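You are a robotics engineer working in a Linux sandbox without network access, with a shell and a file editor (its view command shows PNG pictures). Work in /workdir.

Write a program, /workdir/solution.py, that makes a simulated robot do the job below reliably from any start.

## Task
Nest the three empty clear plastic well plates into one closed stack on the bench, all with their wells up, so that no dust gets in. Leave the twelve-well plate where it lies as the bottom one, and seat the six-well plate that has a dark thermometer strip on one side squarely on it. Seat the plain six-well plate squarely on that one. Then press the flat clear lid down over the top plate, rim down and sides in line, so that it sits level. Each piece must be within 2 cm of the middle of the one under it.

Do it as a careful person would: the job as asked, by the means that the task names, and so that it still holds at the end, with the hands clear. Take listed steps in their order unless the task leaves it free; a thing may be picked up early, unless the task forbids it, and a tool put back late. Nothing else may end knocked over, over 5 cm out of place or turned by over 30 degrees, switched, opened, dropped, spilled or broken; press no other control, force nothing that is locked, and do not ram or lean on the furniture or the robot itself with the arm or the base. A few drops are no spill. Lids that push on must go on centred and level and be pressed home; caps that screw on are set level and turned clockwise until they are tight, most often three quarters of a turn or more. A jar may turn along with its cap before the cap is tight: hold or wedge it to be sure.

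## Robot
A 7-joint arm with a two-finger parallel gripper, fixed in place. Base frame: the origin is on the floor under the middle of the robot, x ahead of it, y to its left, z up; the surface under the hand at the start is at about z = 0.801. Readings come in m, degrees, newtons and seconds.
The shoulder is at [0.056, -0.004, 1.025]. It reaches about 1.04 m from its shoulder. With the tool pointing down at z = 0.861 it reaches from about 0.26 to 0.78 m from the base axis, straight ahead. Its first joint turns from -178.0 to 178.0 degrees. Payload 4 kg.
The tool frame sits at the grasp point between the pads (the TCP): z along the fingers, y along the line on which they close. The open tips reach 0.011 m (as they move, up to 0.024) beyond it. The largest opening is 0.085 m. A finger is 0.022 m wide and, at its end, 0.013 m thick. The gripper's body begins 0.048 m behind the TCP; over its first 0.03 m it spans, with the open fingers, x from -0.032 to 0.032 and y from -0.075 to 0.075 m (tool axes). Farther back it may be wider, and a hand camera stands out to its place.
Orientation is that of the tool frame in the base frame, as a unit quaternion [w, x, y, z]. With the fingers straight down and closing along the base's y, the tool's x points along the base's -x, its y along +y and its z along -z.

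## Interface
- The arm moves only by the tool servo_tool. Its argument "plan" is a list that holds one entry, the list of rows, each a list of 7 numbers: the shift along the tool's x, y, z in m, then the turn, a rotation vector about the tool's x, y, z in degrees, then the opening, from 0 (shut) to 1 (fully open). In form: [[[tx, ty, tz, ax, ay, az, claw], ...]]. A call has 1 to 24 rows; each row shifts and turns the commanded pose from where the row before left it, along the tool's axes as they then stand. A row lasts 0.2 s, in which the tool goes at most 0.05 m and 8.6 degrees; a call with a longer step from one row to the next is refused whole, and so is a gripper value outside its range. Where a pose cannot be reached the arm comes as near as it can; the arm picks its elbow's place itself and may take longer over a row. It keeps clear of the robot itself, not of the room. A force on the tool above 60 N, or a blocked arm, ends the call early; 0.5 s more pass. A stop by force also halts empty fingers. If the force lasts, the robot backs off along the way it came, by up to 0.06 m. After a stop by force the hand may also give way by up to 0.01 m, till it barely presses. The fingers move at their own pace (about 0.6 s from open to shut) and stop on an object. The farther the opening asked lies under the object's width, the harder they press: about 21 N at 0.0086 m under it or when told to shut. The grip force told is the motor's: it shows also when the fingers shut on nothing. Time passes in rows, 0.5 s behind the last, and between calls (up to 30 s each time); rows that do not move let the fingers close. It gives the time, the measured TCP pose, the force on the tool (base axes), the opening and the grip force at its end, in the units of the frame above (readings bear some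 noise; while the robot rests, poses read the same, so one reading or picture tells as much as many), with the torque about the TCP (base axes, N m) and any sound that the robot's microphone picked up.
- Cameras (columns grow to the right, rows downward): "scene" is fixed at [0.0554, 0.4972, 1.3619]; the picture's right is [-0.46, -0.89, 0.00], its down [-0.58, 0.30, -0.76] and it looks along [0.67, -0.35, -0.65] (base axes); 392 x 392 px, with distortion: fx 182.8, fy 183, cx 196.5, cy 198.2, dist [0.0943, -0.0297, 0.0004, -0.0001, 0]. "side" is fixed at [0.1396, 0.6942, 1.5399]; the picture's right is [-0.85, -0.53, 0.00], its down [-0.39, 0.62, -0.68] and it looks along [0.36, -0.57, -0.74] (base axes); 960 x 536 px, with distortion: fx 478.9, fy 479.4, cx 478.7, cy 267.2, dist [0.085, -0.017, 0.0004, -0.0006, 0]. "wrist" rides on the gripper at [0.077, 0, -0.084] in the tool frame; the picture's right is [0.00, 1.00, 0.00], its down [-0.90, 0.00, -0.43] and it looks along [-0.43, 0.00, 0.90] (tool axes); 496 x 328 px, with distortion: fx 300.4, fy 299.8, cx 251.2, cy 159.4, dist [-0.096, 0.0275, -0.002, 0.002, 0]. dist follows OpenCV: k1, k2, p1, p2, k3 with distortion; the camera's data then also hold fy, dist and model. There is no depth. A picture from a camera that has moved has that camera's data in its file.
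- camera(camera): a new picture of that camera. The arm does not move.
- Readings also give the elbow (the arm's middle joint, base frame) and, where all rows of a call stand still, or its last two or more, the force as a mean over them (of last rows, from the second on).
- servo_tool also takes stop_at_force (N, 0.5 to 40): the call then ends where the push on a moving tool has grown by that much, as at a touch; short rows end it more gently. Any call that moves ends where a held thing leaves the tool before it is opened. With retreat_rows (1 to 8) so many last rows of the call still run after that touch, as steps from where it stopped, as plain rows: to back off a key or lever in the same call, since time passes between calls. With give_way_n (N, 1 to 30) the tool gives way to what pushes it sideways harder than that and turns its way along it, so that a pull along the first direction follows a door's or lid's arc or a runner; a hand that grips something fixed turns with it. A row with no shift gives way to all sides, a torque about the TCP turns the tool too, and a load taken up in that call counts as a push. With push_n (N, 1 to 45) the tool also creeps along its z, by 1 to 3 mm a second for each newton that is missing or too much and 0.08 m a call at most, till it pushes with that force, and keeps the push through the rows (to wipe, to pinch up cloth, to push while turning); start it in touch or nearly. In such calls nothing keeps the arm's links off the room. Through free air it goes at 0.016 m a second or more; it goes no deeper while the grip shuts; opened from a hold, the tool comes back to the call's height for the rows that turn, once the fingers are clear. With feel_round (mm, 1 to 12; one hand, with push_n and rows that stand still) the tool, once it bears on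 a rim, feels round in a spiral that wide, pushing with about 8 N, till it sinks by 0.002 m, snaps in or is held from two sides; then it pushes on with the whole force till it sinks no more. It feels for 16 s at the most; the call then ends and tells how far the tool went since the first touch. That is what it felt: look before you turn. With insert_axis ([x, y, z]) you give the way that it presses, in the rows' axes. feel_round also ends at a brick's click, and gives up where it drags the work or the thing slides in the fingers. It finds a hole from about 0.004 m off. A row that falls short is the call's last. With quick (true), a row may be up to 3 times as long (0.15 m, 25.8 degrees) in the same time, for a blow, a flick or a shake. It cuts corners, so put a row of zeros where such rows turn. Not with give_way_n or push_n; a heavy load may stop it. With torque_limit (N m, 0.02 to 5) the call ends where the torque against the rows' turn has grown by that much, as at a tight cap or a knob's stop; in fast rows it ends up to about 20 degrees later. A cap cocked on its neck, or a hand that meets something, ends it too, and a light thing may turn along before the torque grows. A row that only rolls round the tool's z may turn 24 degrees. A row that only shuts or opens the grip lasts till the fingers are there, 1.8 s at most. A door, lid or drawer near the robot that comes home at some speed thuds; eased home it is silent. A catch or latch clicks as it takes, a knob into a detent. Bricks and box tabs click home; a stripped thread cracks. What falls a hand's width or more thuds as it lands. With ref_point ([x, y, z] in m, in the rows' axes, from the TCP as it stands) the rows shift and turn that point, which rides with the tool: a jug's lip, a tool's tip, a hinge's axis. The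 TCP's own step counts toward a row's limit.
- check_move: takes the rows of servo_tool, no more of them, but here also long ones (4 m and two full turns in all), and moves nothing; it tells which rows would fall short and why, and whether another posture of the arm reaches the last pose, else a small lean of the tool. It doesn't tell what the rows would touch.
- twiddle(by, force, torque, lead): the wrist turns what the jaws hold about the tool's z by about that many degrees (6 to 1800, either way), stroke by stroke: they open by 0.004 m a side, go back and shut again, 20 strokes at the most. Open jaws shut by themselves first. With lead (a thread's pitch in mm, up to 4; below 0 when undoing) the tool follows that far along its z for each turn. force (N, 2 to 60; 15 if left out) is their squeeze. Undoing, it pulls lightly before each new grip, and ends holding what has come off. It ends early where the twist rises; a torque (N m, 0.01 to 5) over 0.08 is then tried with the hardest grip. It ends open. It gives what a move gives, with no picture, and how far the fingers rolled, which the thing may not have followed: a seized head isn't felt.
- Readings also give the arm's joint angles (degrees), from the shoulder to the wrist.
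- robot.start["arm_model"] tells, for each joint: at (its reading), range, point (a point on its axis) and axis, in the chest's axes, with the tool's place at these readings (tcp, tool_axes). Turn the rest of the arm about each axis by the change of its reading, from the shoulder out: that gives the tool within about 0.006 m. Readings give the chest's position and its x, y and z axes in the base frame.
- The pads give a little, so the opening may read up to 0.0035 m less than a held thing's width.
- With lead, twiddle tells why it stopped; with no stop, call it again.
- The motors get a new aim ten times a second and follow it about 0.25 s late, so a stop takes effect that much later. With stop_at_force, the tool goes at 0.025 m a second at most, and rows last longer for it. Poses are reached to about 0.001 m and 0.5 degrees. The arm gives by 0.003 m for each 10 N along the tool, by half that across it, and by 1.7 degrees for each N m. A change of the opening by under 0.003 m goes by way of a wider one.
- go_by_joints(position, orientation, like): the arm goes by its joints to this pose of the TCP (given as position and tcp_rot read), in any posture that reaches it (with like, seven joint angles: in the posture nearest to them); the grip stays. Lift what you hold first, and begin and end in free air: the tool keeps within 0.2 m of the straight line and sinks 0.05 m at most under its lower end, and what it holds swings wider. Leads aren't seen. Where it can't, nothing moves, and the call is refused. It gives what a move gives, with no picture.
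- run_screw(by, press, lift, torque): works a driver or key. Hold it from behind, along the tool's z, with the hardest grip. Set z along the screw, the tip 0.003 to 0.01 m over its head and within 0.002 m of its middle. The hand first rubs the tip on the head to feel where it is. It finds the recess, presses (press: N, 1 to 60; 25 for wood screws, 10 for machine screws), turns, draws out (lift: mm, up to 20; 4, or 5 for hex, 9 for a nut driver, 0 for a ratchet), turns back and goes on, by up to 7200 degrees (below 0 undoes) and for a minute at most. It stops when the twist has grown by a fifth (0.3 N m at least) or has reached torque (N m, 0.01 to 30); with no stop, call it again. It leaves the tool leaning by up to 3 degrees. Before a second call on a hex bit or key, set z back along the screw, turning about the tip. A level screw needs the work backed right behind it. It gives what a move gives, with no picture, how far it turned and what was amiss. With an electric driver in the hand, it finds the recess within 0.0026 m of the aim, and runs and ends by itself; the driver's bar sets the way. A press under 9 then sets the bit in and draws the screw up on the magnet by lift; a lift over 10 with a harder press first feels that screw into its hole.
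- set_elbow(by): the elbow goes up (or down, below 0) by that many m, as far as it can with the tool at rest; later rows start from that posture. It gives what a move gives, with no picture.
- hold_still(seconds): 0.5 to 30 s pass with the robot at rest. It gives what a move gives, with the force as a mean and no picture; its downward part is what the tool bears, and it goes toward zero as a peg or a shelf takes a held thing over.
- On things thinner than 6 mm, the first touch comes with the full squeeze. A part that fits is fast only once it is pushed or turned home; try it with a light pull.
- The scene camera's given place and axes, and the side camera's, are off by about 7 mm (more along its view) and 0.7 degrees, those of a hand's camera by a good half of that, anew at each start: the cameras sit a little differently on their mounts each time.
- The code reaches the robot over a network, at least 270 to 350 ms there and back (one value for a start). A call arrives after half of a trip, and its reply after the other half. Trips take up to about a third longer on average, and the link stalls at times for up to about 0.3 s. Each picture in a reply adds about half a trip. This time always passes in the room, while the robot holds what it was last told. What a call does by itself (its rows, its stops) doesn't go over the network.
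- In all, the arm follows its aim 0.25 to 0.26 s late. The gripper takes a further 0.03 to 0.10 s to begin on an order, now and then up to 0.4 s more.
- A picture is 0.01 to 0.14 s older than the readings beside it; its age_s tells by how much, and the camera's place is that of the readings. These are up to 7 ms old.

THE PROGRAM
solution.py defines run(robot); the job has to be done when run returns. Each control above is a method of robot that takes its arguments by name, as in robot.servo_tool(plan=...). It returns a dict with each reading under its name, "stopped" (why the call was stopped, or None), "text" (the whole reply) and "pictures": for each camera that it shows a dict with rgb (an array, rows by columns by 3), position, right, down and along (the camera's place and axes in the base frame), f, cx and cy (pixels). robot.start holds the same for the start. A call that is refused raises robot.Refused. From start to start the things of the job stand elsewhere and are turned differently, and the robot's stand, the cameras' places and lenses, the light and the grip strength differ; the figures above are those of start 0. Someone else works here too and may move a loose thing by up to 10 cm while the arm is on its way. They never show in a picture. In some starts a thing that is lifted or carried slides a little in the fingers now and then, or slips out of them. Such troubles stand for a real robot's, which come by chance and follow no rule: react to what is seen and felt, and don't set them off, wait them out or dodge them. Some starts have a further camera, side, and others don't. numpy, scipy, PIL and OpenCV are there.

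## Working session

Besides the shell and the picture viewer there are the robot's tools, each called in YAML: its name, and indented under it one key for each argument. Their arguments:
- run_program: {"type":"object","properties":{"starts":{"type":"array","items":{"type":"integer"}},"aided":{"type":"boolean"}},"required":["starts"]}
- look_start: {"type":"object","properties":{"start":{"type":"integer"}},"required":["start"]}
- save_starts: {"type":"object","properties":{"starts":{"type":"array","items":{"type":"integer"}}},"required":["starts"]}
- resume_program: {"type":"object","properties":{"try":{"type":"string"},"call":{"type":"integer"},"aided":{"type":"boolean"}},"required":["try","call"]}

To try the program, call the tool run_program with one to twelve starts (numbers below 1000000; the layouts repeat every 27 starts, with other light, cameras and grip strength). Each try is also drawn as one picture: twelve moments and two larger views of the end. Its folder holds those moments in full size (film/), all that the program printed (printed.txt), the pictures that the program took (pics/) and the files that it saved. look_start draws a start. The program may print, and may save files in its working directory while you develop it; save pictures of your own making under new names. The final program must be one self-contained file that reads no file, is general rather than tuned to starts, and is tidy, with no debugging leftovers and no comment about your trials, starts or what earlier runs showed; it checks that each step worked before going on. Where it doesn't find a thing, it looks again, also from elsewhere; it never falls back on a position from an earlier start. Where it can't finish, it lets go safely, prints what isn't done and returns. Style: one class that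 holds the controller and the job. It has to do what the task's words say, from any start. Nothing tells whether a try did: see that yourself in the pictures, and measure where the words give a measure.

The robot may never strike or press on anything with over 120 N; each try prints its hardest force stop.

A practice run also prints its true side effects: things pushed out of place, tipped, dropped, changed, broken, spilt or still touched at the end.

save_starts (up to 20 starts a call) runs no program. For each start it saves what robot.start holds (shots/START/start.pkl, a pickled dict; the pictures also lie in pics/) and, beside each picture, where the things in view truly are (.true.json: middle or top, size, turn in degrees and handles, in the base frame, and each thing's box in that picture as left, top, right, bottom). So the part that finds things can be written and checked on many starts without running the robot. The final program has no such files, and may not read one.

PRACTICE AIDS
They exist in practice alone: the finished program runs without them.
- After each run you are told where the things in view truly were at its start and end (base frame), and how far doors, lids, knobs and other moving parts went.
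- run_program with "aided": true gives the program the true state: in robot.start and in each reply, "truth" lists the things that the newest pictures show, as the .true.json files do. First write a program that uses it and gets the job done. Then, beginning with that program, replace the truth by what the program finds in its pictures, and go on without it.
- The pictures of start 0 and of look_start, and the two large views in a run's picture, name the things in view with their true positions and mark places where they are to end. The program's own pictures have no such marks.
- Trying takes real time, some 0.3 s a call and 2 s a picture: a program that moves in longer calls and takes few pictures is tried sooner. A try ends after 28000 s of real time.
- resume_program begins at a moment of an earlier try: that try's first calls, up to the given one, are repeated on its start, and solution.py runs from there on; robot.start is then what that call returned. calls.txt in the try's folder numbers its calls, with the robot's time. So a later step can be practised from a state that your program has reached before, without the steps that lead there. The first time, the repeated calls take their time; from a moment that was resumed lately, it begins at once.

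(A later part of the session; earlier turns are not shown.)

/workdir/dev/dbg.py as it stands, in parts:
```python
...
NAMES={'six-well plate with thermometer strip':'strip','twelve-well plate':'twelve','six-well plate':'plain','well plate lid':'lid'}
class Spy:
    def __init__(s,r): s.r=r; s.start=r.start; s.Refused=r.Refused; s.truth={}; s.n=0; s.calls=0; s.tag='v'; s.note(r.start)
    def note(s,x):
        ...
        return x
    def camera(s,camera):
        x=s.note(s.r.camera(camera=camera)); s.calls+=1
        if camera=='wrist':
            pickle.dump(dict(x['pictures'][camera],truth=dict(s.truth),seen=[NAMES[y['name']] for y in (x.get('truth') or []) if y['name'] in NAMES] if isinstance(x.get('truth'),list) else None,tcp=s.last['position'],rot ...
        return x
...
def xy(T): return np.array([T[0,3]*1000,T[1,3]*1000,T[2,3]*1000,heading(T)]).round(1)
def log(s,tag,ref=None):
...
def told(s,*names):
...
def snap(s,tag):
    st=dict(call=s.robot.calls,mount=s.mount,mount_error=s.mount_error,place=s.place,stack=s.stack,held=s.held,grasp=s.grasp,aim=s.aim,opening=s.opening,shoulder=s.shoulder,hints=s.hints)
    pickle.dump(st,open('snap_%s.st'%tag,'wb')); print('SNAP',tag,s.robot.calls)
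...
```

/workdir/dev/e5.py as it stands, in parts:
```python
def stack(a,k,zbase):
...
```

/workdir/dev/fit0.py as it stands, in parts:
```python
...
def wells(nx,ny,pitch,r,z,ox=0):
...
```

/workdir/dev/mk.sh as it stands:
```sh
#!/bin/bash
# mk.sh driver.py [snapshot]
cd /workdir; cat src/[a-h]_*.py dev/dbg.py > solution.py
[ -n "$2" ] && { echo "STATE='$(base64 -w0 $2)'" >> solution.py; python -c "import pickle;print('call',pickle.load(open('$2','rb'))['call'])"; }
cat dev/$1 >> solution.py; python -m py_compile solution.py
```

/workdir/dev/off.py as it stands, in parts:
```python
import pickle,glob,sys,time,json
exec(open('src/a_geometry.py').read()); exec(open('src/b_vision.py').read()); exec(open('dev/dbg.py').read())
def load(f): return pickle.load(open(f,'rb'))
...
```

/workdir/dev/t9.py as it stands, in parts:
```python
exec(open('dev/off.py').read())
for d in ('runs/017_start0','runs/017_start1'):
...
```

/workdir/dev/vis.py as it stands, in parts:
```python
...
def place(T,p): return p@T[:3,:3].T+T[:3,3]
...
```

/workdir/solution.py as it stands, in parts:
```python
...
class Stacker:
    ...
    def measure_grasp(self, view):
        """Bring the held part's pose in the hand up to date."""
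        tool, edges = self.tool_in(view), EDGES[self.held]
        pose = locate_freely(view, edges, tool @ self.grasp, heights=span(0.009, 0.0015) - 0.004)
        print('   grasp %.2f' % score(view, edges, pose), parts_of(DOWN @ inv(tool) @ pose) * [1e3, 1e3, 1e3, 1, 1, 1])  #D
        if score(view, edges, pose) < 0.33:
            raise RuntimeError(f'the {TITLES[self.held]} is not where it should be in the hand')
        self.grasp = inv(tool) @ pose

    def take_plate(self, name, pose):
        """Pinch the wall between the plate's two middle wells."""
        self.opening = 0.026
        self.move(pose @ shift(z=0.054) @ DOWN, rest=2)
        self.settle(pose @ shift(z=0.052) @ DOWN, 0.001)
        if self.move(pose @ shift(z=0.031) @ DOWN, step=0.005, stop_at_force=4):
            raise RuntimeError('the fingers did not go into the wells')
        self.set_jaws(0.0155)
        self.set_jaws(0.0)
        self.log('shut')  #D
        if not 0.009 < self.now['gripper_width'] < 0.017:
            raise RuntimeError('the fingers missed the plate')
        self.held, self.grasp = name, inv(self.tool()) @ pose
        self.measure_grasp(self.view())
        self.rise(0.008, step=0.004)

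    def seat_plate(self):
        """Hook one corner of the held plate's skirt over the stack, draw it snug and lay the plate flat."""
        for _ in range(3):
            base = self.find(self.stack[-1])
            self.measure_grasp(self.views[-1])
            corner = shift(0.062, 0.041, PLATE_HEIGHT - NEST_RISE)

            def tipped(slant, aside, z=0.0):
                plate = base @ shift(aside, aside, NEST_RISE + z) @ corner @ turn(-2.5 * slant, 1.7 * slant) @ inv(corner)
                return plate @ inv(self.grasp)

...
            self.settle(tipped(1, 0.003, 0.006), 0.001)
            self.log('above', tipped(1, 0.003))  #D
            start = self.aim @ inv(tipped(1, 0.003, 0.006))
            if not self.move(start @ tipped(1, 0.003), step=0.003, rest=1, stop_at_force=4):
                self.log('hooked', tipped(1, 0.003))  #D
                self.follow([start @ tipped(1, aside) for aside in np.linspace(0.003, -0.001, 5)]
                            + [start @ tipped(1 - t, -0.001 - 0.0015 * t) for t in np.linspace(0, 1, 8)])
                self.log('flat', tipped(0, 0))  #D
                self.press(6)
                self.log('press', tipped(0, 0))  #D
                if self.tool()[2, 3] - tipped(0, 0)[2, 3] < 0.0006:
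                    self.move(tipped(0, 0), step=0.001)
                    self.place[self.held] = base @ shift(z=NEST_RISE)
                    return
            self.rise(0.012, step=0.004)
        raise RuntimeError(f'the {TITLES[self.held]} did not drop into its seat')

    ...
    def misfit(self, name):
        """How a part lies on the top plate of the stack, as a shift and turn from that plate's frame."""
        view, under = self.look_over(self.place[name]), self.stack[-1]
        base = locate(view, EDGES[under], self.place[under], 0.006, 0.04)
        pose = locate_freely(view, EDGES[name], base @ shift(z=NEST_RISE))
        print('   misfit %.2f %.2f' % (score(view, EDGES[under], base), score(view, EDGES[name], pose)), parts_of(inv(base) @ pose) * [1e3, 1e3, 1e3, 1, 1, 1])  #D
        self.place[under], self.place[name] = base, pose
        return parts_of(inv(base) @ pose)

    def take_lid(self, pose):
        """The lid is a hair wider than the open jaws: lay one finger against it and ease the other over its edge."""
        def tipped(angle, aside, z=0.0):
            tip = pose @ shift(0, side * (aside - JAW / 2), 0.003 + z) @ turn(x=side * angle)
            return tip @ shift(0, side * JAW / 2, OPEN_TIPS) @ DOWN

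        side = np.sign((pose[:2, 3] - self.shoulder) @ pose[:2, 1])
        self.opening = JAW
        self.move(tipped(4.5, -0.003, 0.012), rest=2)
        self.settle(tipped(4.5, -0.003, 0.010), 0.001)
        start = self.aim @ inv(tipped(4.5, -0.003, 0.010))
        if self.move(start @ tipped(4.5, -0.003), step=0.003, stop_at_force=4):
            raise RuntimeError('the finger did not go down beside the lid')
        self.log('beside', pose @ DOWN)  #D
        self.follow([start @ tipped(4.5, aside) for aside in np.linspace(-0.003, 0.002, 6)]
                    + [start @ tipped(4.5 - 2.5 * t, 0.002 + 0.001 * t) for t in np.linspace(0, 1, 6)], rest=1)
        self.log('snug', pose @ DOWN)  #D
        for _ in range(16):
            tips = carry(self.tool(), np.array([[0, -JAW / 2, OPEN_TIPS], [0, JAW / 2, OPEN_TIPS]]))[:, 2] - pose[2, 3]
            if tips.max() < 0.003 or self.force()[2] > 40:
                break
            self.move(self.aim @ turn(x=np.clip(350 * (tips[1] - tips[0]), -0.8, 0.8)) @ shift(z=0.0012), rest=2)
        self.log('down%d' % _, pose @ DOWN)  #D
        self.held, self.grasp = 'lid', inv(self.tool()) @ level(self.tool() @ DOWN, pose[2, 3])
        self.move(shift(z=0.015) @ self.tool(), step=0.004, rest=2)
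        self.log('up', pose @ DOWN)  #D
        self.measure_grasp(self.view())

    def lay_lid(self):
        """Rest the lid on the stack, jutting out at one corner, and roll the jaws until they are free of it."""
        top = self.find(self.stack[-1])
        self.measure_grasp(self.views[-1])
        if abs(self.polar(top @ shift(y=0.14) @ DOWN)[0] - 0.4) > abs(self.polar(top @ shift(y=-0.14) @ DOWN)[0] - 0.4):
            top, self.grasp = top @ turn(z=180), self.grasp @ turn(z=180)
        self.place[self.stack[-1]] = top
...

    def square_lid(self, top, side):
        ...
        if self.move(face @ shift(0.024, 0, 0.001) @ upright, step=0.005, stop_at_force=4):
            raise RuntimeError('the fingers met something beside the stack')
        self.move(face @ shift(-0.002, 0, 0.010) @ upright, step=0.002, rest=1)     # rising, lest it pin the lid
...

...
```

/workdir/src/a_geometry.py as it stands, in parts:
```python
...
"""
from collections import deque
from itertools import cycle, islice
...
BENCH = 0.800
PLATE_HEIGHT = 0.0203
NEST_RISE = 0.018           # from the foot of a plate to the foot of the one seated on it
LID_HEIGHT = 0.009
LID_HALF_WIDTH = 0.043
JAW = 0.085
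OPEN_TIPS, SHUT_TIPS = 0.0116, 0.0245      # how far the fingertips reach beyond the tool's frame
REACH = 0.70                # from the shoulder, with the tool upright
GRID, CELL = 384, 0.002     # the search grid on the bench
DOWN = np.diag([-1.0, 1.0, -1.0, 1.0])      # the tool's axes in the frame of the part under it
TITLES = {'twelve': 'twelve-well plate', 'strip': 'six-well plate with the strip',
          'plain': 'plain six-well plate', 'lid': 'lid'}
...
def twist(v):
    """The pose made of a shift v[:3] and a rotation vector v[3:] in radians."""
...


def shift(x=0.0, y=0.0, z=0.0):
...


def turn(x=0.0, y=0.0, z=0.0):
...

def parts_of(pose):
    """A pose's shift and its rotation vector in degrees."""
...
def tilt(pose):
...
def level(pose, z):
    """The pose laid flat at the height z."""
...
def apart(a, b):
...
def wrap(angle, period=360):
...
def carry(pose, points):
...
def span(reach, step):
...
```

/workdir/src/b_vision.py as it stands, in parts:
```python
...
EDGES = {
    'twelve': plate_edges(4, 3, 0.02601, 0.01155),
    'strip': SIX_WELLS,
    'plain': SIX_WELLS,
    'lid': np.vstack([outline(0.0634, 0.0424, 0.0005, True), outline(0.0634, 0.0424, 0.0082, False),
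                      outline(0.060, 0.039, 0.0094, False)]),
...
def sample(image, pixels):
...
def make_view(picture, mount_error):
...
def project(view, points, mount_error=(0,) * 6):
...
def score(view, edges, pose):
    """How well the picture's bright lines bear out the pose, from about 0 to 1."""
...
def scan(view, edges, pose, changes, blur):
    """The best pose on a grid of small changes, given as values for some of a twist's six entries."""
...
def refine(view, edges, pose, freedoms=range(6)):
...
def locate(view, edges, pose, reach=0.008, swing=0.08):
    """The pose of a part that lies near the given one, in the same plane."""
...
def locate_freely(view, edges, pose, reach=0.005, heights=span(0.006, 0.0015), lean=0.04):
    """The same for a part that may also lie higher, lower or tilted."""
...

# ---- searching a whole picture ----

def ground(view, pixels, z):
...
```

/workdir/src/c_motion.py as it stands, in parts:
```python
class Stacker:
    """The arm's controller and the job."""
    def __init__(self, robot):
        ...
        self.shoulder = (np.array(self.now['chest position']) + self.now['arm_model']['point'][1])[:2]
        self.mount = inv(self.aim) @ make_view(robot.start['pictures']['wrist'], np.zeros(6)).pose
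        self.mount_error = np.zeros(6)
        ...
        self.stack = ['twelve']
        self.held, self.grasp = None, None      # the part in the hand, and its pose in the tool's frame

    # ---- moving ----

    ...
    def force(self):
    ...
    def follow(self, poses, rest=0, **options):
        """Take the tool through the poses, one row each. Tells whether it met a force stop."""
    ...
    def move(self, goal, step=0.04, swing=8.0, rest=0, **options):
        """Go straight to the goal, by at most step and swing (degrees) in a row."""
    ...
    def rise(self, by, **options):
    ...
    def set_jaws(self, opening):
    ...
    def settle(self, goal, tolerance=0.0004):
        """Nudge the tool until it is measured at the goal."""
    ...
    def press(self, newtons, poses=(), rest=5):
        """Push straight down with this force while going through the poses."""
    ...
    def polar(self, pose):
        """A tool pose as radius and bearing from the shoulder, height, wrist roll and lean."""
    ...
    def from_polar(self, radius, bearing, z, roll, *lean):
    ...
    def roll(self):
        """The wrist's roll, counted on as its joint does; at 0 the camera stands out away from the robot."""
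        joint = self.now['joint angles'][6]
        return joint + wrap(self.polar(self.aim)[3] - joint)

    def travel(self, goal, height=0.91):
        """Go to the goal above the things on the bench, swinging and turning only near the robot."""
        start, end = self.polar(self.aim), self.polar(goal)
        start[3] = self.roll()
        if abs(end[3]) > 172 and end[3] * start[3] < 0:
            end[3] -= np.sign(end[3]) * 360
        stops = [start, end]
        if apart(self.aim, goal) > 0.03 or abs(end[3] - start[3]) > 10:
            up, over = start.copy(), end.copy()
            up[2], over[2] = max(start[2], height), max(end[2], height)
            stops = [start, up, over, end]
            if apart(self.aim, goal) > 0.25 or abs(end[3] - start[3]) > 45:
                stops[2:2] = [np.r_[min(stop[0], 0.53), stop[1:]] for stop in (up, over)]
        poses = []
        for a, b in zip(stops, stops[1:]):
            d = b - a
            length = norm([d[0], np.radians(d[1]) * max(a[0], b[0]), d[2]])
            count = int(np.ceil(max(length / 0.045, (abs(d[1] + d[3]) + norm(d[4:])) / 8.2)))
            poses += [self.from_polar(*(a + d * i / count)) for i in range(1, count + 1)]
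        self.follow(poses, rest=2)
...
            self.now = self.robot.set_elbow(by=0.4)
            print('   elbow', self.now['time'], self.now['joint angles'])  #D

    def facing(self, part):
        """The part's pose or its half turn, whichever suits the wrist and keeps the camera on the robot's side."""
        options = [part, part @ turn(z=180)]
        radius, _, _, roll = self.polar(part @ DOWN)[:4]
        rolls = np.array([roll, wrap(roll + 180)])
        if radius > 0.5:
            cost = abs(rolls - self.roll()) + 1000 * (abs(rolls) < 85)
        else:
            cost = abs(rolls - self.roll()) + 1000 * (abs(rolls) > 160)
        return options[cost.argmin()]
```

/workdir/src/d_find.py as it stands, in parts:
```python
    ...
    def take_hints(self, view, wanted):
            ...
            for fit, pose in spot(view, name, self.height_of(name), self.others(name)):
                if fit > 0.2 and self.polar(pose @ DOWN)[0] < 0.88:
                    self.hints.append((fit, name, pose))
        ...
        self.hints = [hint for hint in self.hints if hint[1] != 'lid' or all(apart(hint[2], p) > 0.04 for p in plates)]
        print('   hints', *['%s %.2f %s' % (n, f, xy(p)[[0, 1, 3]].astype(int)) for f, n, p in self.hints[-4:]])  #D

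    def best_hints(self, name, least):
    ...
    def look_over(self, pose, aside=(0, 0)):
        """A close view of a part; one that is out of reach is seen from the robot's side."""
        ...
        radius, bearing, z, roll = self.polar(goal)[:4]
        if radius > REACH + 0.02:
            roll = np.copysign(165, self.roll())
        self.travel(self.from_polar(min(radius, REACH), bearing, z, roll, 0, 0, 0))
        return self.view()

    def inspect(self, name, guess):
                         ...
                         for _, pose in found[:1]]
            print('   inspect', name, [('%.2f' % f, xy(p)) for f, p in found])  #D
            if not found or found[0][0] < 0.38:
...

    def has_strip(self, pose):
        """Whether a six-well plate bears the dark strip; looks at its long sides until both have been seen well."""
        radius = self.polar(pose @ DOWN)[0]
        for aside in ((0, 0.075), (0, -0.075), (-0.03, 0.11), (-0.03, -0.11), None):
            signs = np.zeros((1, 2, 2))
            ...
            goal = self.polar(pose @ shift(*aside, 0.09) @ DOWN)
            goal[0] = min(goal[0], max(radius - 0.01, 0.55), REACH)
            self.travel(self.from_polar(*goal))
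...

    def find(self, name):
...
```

View /workdir/runs/025_start2/film.png

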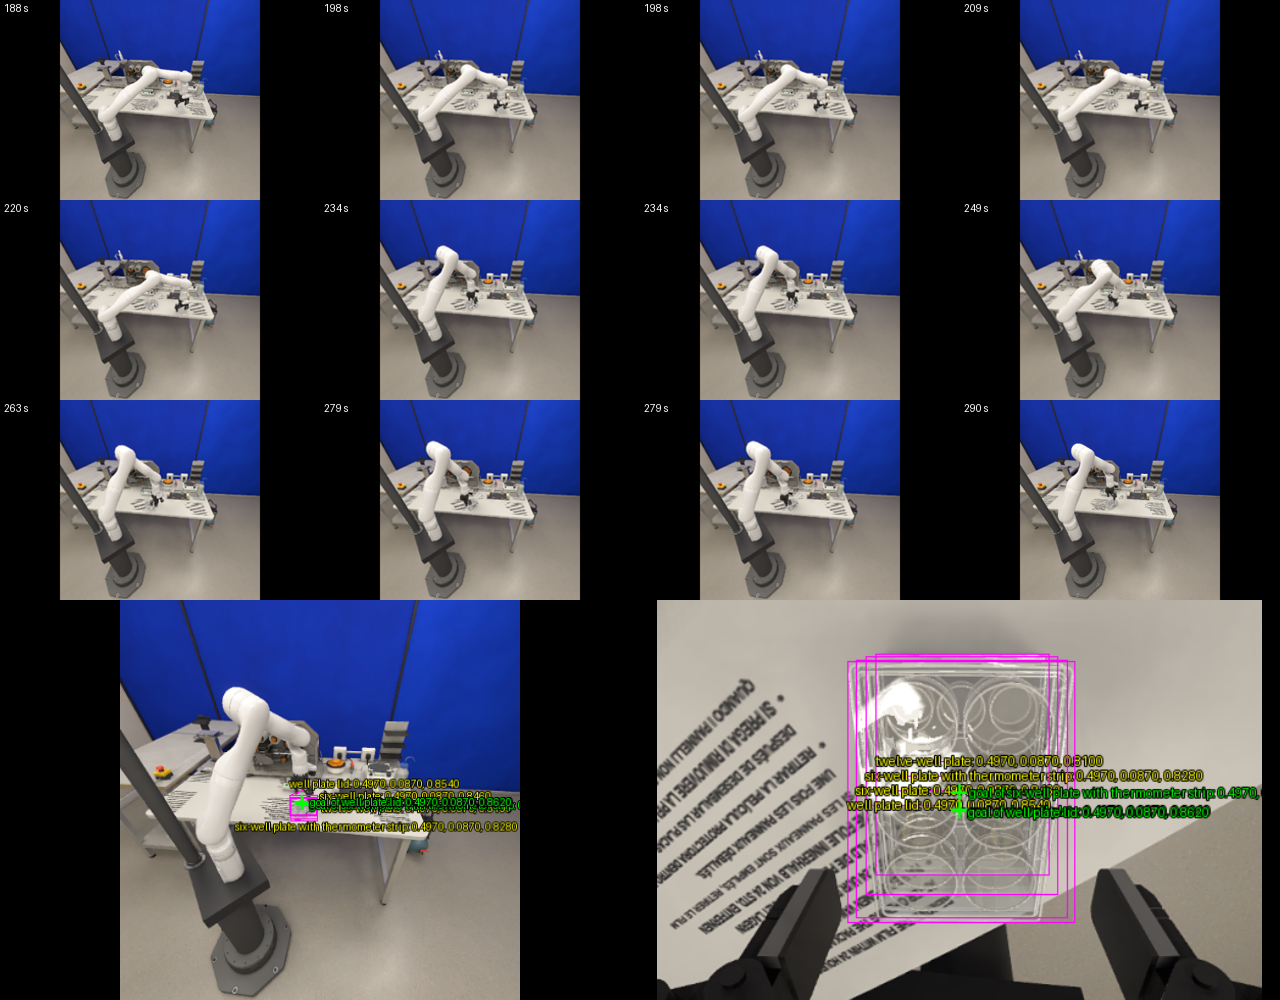

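```bash
cd /workdir; cp -r src src_bak1; python - <<'E'
exec(open('dev/off.py').read())
tiles=[]
for n in range(0,27,3):
    s=pickle.load(open(f'shots/{n}/start.pkl','rb')); P=s['pictures']['scene']; V=make_view(P,np.zeros(6))
    X,Y=np.meshgrid(np.arange(1.0,-0.1,-0.004),np.arange(0.9,-0.6,-0.004),indexing='ij')
    px=project(V,np.dstack([X,Y,0*X+.8]))
    im=sample(P['rgb'],px)[...,::-1].copy()
    for f in glob.glob(f'shots/{n}/**/*scene.true.json',recursive=True):
        t=json.load(open(f))
        for x in (t if isinstance(t,list) else t.get('things',t)):
            if x['name'] in NAMES: cv2.putText(im,NAMES[x['name']][0],(int((.9-x['centre'][1])/.004)-4,int((1-x['centre'][0])/.004)+4),0,.5,(0,0,255),1)
    cv2.circle(im,(int(.9/.004),int((1-.056)/.004)),int(.53/.004),(255,0,0),1); cv2.putText(im,str(n),(5,15),0,.5,(0,255,255),1)
    tiles.append(im)
cv2.imwrite('v/a.png',np.vstack([np.hstack(tiles[i:i+3]) for i in (0,3,6)]))
E
```

```text
(no output)
```

View /workdir/v/a.png

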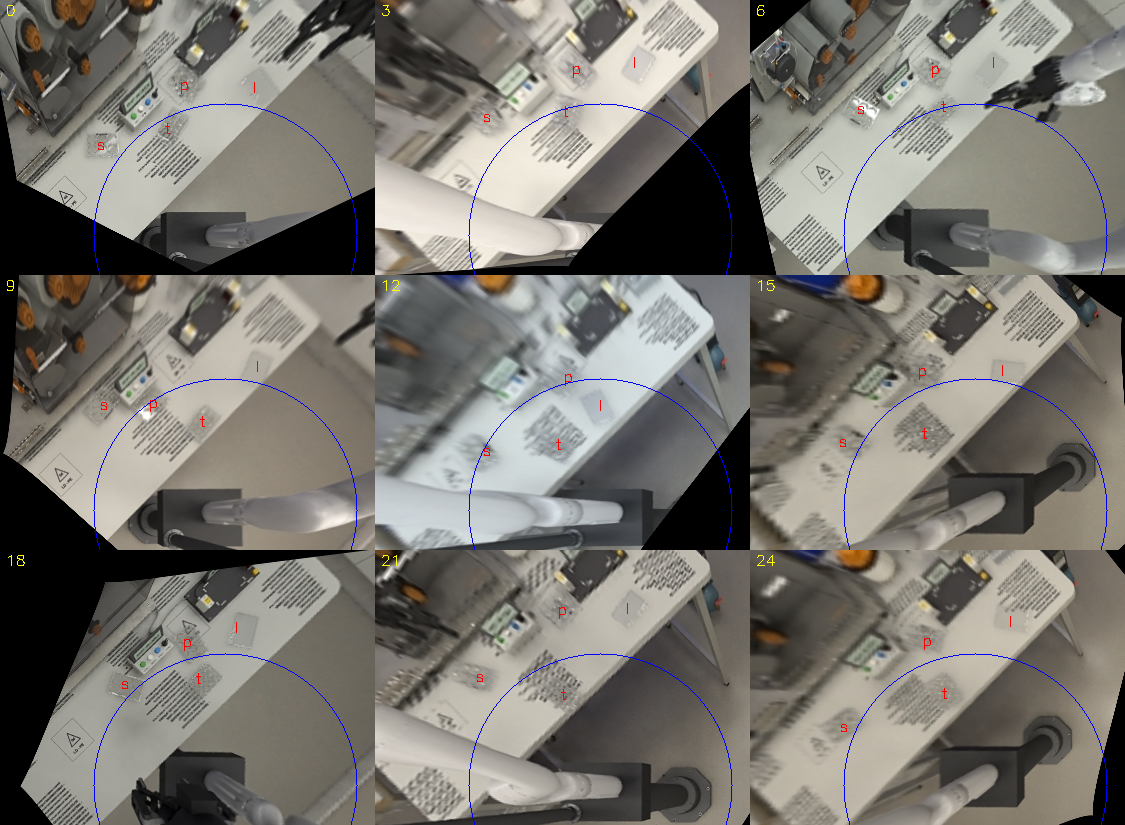

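```bash
cd /workdir; python - <<'E'
p='src/c_motion.py'; s=open(p).read()
a=s.index('    def travel'); 
s=s[:a]+'''    def travel(self, goal, height=0.91):
        """Go to the goal in a line above the things on the bench; the camera swings outwards only near the robot."""
        start, end = self.polar(self.aim), self.polar(goal)
        start[3] = self.roll()
        if abs(end[3]) > 172 and end[3] * start[3] < 0:
            end[3] -= np.sign(end[3]) * 360
        stops = np.array([start, end])
        if apart(self.aim, goal) > 0.03 or abs(end[3] - start[3]) > 10:
            way = np.linspace(start, end, 5)
            line = np.linspace(*(complex(*(pose[:2, 3] - self.shoulder)) for pose in (self.aim, goal)), 5)
            way[:, 0], way[:, 1] = np.clip(abs(line), 0.27, max(REACH - 0.015, end[0] * (tilt(goal) > 3))), np.angle(line, True)
            way[:, 2] = np.linspace(max(start[2], height), max(end[2], height), 5)
            if abs(end[3] - start[3]) > 10 and abs(np.linspace(start[3], end[3])).min() < 85:
                if way[:, 0].min() > NEAR:
                    way[2, 0] = NEAR
                inner = np.flatnonzero(way[:, 0] <= NEAR)
                way = np.insert(way, inner[0], way[inner[0]], axis=0)
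                way[:, 3] = np.interp(range(6), [inner[0], inner[-1] + 1], [start[3], end[3]])
            stops = np.vstack([start, way, end])
        radius, bearing = stops[:, 0], np.radians(stops[:, 1])
        stops[:, :4] = np.c_[radius * np.cos(bearing), radius * np.sin(bearing), stops[:, 2], stops[:, 1] + stops[:, 3] - 180]
        poses = []
        for a, b in zip(stops, stops[1:]):
            count = int(np.ceil(max(norm((b - a)[:3]) / 0.045, (abs(b - a)[3] + norm((b - a)[4:])) / 8.2) - 1e-3))
            poses += [shift(*self.shoulder) @ shift(*v[:3]) @ turn(z=v[3]) @ DOWN @ turn(*v[4:])
                      for v in np.linspace(a, b, count + 1)[1:]]
        self.follow(poses, rest=2)
        if abs(self.now['joint angles'][2]) > 40:
            self.now = self.robot.set_elbow(by=0.4)
        if self.now['joint angles'][5] < 15: print('   WRIST', self.now['time'], self.now['joint angles'])  #D

    def radius(self, pose):
        return norm(pose[:2, 3] - self.shoulder)

    def facing(self, part):
        """The part's pose or its half turn, whichever suits the wrist and keeps the camera clear of far things."""
        roll = self.polar(part @ DOWN)[3]
        rolls = np.array([roll, wrap(roll + 180)])
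        unfit = abs(rolls) < 85 if self.radius(part) > NEAR else abs(rolls) > 160
        return part @ turn(z=180 * np.argmin(abs(rolls - self.roll()) + 1000 * unfit))

'''
s=s.replace("        self.held, self.grasp = None, None      # the part in the hand, and its pose in the tool's frame\n","        self.held, self.grasp = None, None      # the part in the hand, and its pose in the tool's frame\n        self.fallen = None          # a part that left the hand and may not lie flat\n")
open(p,'w').write(s)

p='src/a_geometry.py'; s=open(p).read()
s=s.replace("REACH = 0.70                # from the shoulder, with the tool upright\n","REACH = 0.705               # from the shoulder, with the tool upright\nNEAR = 0.55                 # from the shoulder; the hand may turn freely within it\n")
s=s.replace("OPEN_TIPS, SHUT_TIPS = 0.0116, 0.0245","OPEN_TIPS, SHUT_TIPS = 0.0116, 0.0242")
open(p,'w').write(s)

p='src/b_vision.py'; s=open(p).read()
s=s.replace('''# ---- searching a whole picture ----
''','''def locate_askew(view, edges, pose):
    """The same for a part that may be well away from the given height and tilt."""
    moves = {0: span(0.008, 0.002), 1: span(0.008, 0.002), 2: span(0.012, 0.003), 5: span(0.06, 0.03)}
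    trials = [scan(view, edges, pose @ turn(x, y), moves, 1.5) for x in span(8, 4) for y in span(8, 4)]
    trials = [refine(view, edges, trial) for trial in trials]
    return locate_freely(view, edges, max(trials, key=lambda trial: score(view, edges, trial)))


# ---- searching a whole picture ----
''')
open(p,'w').write(s)

p='src/d_find.py'; s=open(p).read()
s=s.replace("if fit > 0.2 and self.polar(pose @ DOWN)[0] < 0.88:","if fit > 0.2 and self.radius(pose) < 0.88:")
s=s.replace('''        if radius > REACH + 0.02:
            roll = np.copysign(165, self.roll())
        self.travel(self.from_polar(min(radius, REACH), bearing, z, roll, 0, 0, 0))
''','''        if radius > REACH + 0.02:
            roll = np.copysign(165, self.roll())
        self.travel(self.from_polar(min(radius, REACH - 0.01), bearing, z, roll, 0, 0, 0))
''')
s=s.replace("        radius = self.polar(pose @ DOWN)[0]\n        for aside","        for aside").replace("goal[0] = min(goal[0], max(radius - 0.01, 0.55), REACH)","goal[0] = min(goal[0], max(self.radius(pose) - 0.01, NEAR), REACH - 0.015)")
s=s.replace("[('%.2f' % f, xy(p)) for f, p in found])","*['%.2f %s' % (f, xy(p)) for f, p in found if f > 0.15])")
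s=s.replace("        print('   hints', *['%s %.2f %s' % (n, f, xy(p)[[0, 1, 3]].astype(int)) for f, n, p in self.hints[-4:]])  #D\n","        if self.hints: print('   hints', *['%s %.2f %s' % (n, f, xy(p)[[0, 1, 3]].astype(int)) for f, n, p in self.hints[-3:]])  #D\n")
open(p,'w').write(s)
E
cat > src/e_plates.py <<'E'
    # ---- handling ----

    def measure_grasp(self, view):
        """Bring the held part's pose in the hand up to date."""
        tool, edges = view.pose @ inv(self.mount @ twist(self.mount_error)), EDGES[self.held]
        pose = locate_freely(view, edges, tool @ self.grasp)
        if score(view, edges, pose) < 0.5:
            pose = max(pose, locate_askew(view, edges, tool @ self.grasp), key=lambda pose: score(view, edges, pose))
        print('   grasp %.2f' % score(view, edges, pose), parts_of(DOWN @ inv(tool) @ pose) * [1e3, 1e3, 1e3, 1, 1, 1])  #D
        if score(view, edges, pose) < 0.36:
            raise RuntimeError(f'the {TITLES[self.held]} is not where it should be in the hand')
        self.grasp = inv(tool) @ pose

    def draw_near(self, name, pose):
        """Slide a part that lies out of reach closer, with the shut fingertips on its top."""
        radius, bearing = self.polar(pose @ DOWN)[:2]
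        lean = np.degrees(np.arcsin((radius - REACH + 0.02) / 0.3))
        top = pose[2, 3] + (LID_HEIGHT if name == 'lid' else PLATE_HEIGHT)
        way = (self.place['twelve'][:2, 3] if name == 'lid' else self.shoulder) - pose[:2, 3]
        way = shift(*0.005 * way / norm(way))
        self.opening = 0.0
        self.travel(self.from_polar(radius, bearing, top + 0.02, np.copysign(168, self.roll()), 0, -lean, 0)
                    @ shift(z=-SHUT_TIPS), height=0.88)
        if not self.rise(-0.025, step=0.003, stop_at_force=2):
            raise RuntimeError(f'the fingers did not meet the {TITLES[name]}')
        self.press(4)
        poses = [self.aim]
        while self.radius(pose) > REACH - 0.035 and len(poses) < 48:
            pose = way @ pose
            poses.append(way @ poses[-1])
        self.press(4, poses, rest=0)
        self.log('drawn')  #D
        self.place[name] = pose
        self.rise(0.03, step=0.01)
        self.opening = JAW

    def find_in_reach(self, name):
        for _ in range(3):
            pose = self.find(name)
            if self.radius(pose) <= REACH:
                return pose
            self.draw_near(name, pose)
        raise RuntimeError(f'the {TITLES[name]} is out of reach')

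    def take_plate(self, name, pose):
        """Pinch the wall between the plate's two middle wells."""
        self.opening = 0.026
        self.move(pose @ shift(z=0.054) @ DOWN, rest=2)
        self.settle(pose @ shift(z=0.052) @ DOWN, 0.001)
        if self.move(self.aim @ shift(z=0.021), step=0.005, stop_at_force=4):
            raise RuntimeError('the fingers did not go into the wells')
        self.set_jaws(0.0155)
        self.set_jaws(0.0)
        if not self.pinching():
            raise RuntimeError('the fingers missed the plate')
        self.held, self.grasp = name, inv(self.tool()) @ pose
        self.measure_grasp(self.view())
        self.rise(0.008, step=0.004)

    def pinching(self):
        return 0.009 < self.now['gripper_width'] < 0.017

    def seat_plate(self):
        """Hook one corner of the held plate's skirt over the stack, draw it snug and lay the plate flat."""
        def tipped(slant, aside, z=0.0):
            corner = shift(0.062, 0.041, PLATE_HEIGHT - NEST_RISE)
            plate = base @ shift(aside, aside, NEST_RISE + z) @ corner @ turn(-2.5 * slant, 1.7 * slant) @ inv(corner)
            return plate @ inv(self.grasp)

        for _ in range(3):
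            base = self.find(self.stack[-1])
            self.measure_grasp(self.views[-1])
            self.move(tipped(1, 0.003, 0.008), step=0.02, rest=2)
            self.settle(tipped(1, 0.003, 0.006), 0.001)
            offset = self.aim @ inv(tipped(1, 0.003, 0.006))
            if not self.move(offset @ tipped(1, 0.003), step=0.003, rest=1, stop_at_force=4):
                self.follow([offset @ tipped(1, aside) for aside in np.linspace(0.003, -0.001, 5)]
                            + [offset @ tipped(1 - t, -0.001 - 0.001 * t) for t in np.linspace(0, 1, 6)])
                for drag in (0.001, 0.002):
                    self.press(5, [base @ shift(-d, -d) @ inv(base) @ self.aim for d in np.linspace(0, drag, 6)], rest=3)
                    self.log('press', tipped(0, 0))  #D
                    if abs(self.tool()[2, 3] - tipped(0, 0)[2, 3] + 0.0003) < 0.001:
                        back = (tipped(0, 0) - self.tool())[:2, 3]
                        self.move(shift(*back) @ self.aim, step=0.001)
                        self.place[self.held] = base @ shift(z=NEST_RISE)
                        return
            self.move(tipped(0, 0, 0.015), step=0.005)
        raise RuntimeError(f'the {TITLES[self.held]} did not drop into its seat')

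    def release_plate(self):
        self.move(self.tool())
        self.held = None
        self.set_jaws(0.026)
        self.move(self.aim @ shift(z=-0.025), step=0.008)
        self.opening = JAW

    def check_seat(self, name):
        """See that a plate lies level and square in its seat on the stack."""
        self.set_jaws(JAW)
        view, under = self.look_over(self.place[name]), self.stack[-1]
        base = locate(view, EDGES[under], self.place[under], 0.006, 0.04)
        pose = locate_freely(view, EDGES[name], base @ shift(z=NEST_RISE))
        miss = parts_of(inv(base @ shift(z=NEST_RISE)) @ pose)
        print('   misfit %.2f %.2f' % (score(view, EDGES[under], base), score(view, EDGES[name], pose)), miss * [1e3, 1e3, 1e3, 1, 1, 1])  #D
        self.place[under], self.place[name] = base, pose
        if score(view, EDGES[name], pose) < 0.36 or norm(miss[:2]) > 0.0015 or miss[2] > 0.0014 or norm(miss[3:]) > 0.7:
            self.fallen = name
            raise RuntimeError(f'the {TITLES[name]} is not seated')
        self.place[name] = level(pose, base[2, 3] + NEST_RISE)

    def add_plate(self, name):
        self.take_plate(name, self.find_in_reach(name))
        self.seat_plate()
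        self.release_plate()
        self.check_seat(name)

E
cat > src/f_lid.py <<'E'
    def take_lid(self, pose):
        """The lid is a hair wider than the open jaws: lay one finger against it and ease the other over its edge."""
        def tipped(angle, aside, z=0.0):
            tip = pose @ shift(0, side * (aside - JAW / 2), 0.003 + z) @ turn(x=side * angle)
            return tip @ shift(0, side * JAW / 2, OPEN_TIPS) @ DOWN

        side = np.copysign(1, (pose[:2, 3] - self.shoulder) @ pose[:2, 1])
        self.opening = JAW
        self.move(tipped(4.5, -0.003, 0.012), rest=2)
        self.settle(tipped(4.5, -0.003, 0.010), 0.001)
        offset = self.aim @ inv(tipped(4.5, -0.003, 0.010))
        if self.move(offset @ tipped(4.5, -0.003), step=0.003, stop_at_force=4):
            raise RuntimeError('the finger did not go down beside the lid')
        self.follow([offset @ tipped(4.5, aside) for aside in np.linspace(-0.003, 0.002, 6)]
                    + [offset @ tipped(4.5 - 2.5 * t, 0.002 + 0.001 * t) for t in np.linspace(0, 1, 6)], rest=1)
        self.log('snug', pose @ DOWN)  #D
        for _ in range(14):
            tips = carry(self.tool(), np.array([[0, -JAW / 2, OPEN_TIPS], [0, JAW / 2, OPEN_TIPS]]))[:, 2] - pose[2, 3]
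            if tips.max() < 0.0032 or self.force()[2] > 35:
                break
            self.move(self.aim @ turn(x=np.clip(350 * (tips[1] - tips[0]), -0.8, 0.8)) @ shift(z=0.0018), rest=2)
        self.log('down%d' % _, pose @ DOWN)  #D
        self.held, self.grasp = 'lid', inv(self.tool()) @ level(self.tool() @ DOWN, pose[2, 3])
        self.move(shift(z=0.018) @ self.tool(), step=0.004, rest=2)
        self.measure_grasp(self.view())
        if (self.tool() @ self.grasp)[2, 3] < pose[2, 3] + 0.008:
            raise RuntimeError('the lid did not come up with the fingers')

    def free_sides(self, top):
        """The end and the long side of the stack (0 to 3, from its x) that the hand has most room to work at."""
        away = (top[:2, 3] - self.shoulder) * (1 if self.radius(top) < 0.4 else -1)
        return 0 if away @ top[:2, 0] > 0 else 2, 1 if away @ top[:2, 1] > 0 else 3

    def lay_lid(self):
        """Rest the lid on the stack, jutting out at one corner, and roll the jaws until they are free of it."""
        top = self.find(self.stack[-1])
        self.measure_grasp(self.views[-1])
        end, side = self.free_sides(top)
        lid = top @ shift(0.003 * (1 - end), 0.013 * (2 - side), PLATE_HEIGHT)
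        upright, hinge = lid @ inv(self.grasp), lid @ turn(z=90 * side - 90) @ shift(0, -LID_HALF_WIDTH, 0.007)
        self.move(shift(z=0.005) @ upright, step=0.02, rest=2)
        self.settle(shift(z=0.003) @ upright, 0.0007)
        self.rise(-0.005, step=0.002, rest=2)
        self.log('on', upright)  #D
        if self.force()[2] < 1.5:
            raise RuntimeError('the lid did not come to rest on the stack')
        self.follow([hinge @ shift(y=-0.002 * angle / 25) @ turn(x=-angle) @ inv(hinge) @ self.aim for angle in range(2, 26)])
        self.log('rolled'); print('   ', self.now['joint angles'])  #D
        if self.force()[2] > 3:
            raise RuntimeError('the jaws did not come free of the lid')
        self.held, self.place['lid'] = None, lid
        self.move(self.aim @ shift(z=-0.02), step=0.003)
        self.move(hinge @ shift(y=0.012) @ inv(hinge) @ self.aim, step=0.004)
        self.rise(0.055)
        self.move(level(self.aim, self.aim[2, 3]) @ DOWN)

    def square_lid(self, top, side):
        """Push one side of the lid flush with the plate under it, with the flank of the shut fingers."""
        face = top @ turn(z=90 * side) @ shift((0.064, LID_HALF_WIDTH)[side % 2] + 0.011, 0, SHUT_TIPS)
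        upright = inv(face) @ self.facing(face) @ DOWN
        self.opening = 0.0
        self.travel(face @ shift(0.024, 0, 0.045) @ upright, height=0.9)
        if self.move(face @ shift(0.024, 0, 0.005) @ upright, step=0.005, stop_at_force=2.5):
            raise RuntimeError('the fingers met something beside the stack')
        self.move(face @ shift(-0.002, 0, 0.013) @ upright, step=0.002, rest=1)     # rising, lest they pin the lid
        self.move(face @ shift(0.006, 0, 0.015) @ upright)
        self.rise(0.035)

    def press_lid(self, top):
        """Press the lid home in its middle. Tells whether its top then stands where that of a seated lid does."""
        self.opening = 0.0
        self.travel(self.facing(top) @ shift(z=0.063) @ DOWN)
        if not self.rise(-0.022, step=0.003, stop_at_force=3):
            raise RuntimeError('the fingers did not meet the lid')
        self.press(6)
        proud = self.tool()[2, 3] - SHUT_TIPS - top[2, 3] - PLATE_HEIGHT
        print('   proud %.1f' % (proud * 1e3))  #D
        if 0.001 < proud < 0.0032:
            self.press(20, rest=8)
            proud = self.tool()[2, 3] - SHUT_TIPS - top[2, 3] - PLATE_HEIGHT
            print('   proud %.1f' % (proud * 1e3), self.now['text'][-300:] if 'click' in self.now['text'] else '')  #D
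        self.move(shift(z=0.02) @ self.tool(), step=0.004)
        self.opening = JAW
        if proud < 0.001:
            raise RuntimeError('the lid is not on the stack')
        return proud < 0.0027

    def add_lid(self, name):
        self.take_lid(self.find_in_reach(name))
        self.lay_lid()
        self.snap('laid'); self.view(); self.told('lid', 'plain')  #D
        for across in (0, 0, 2, 0):
            top = self.find(self.stack[-1])
            for side in reversed(self.free_sides(top)):
                self.square_lid(top, (side + across) % 4)
            self.opening = JAW
            if self.press_lid(self.find(self.stack[-1])):
                return
            self.view(); self.told('lid', 'plain')  #D
        raise LookupError('the lid lies on the stack but does not go down over the plate')

E
cat > src/g_job.py <<'E'
    # ---- the job ----

    def let_go(self):
        """Come to rest clear of everything, after setting down what the hand still holds."""
        self.aim, name = self.tool(), self.held
        if name and name != 'lid' and self.pinching():
            if apart(self.aim, self.place[name]) > 0.02:
                self.travel(self.facing(self.place[name]) @ shift(z=0.02) @ inv(self.grasp))
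            self.rise(-0.04, step=0.003, stop_at_force=3)
        if name:
            self.place[name], self.fallen = level(self.aim @ self.grasp, BENCH), name
        if self.opening < JAW and self.now['gripper_width'] > 0.005:
            self.release_plate()
        self.held = None
        self.rise(max(0.005, 0.9 - self.aim[2, 3]), step=0.015)
        self.opening = JAW

    def attempt(self, step, *arguments):
        for _ in range(6):
            try:
                return step(*arguments)
            except (RuntimeError, self.robot.Refused) as trouble:
                print(f'Trying again: {trouble}.')
                print('   at', self.now['time'], xy(self.tool()), self.now['gripper_width']); self.view(); self.told('strip', 'plain', 'lid')  #D
                self.let_go()
        raise LookupError('too many tries failed')

    def work(self):
        try:
            self.attempt(self.calibrate)
            for name in ('strip', 'plain', 'lid'):
                self.attempt(self.add_lid if name == 'lid' else self.add_plate, name)
                self.stack.append(name)
                print('== stacked', name, self.now['time'])  #D
            print('The stack is closed.')
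        except (LookupError, RuntimeError, self.robot.Refused) as trouble:
            missing = ', '.join(TITLES[name] for name in TITLES if name not in self.stack)
            print(f'Not finished, since {trouble}. Not on the stack: {missing}.')
        with suppress(RuntimeError, self.robot.Refused):
            self.let_go()
            self.travel(self.from_polar(0.45, self.polar(self.aim)[1], 1.0, self.roll(), 0, 0, 0))
E
sed -i 's/^from collections import deque/from collections import deque\nfrom contextlib import suppress/' src/a_geometry.py
sed -i "s/^    def camera(s,camera):/    def camera(s,camera):/; s/s.r=r; s.start=r.start;/s.r=r; s.start=r.start;/" dev/dbg.py
sed -i "s/stack=s.stack,held=s.held/stack=s.stack,fallen=s.fallen,held=s.held/" dev/dbg.py
cat > dev/full.py <<'E'
def run(robot):
    s=Stacker(Spy(robot)); s.work(); s.view(); s.told(*TITLES)
E
dev/mk.sh full.py
```

```text
(no output)
```

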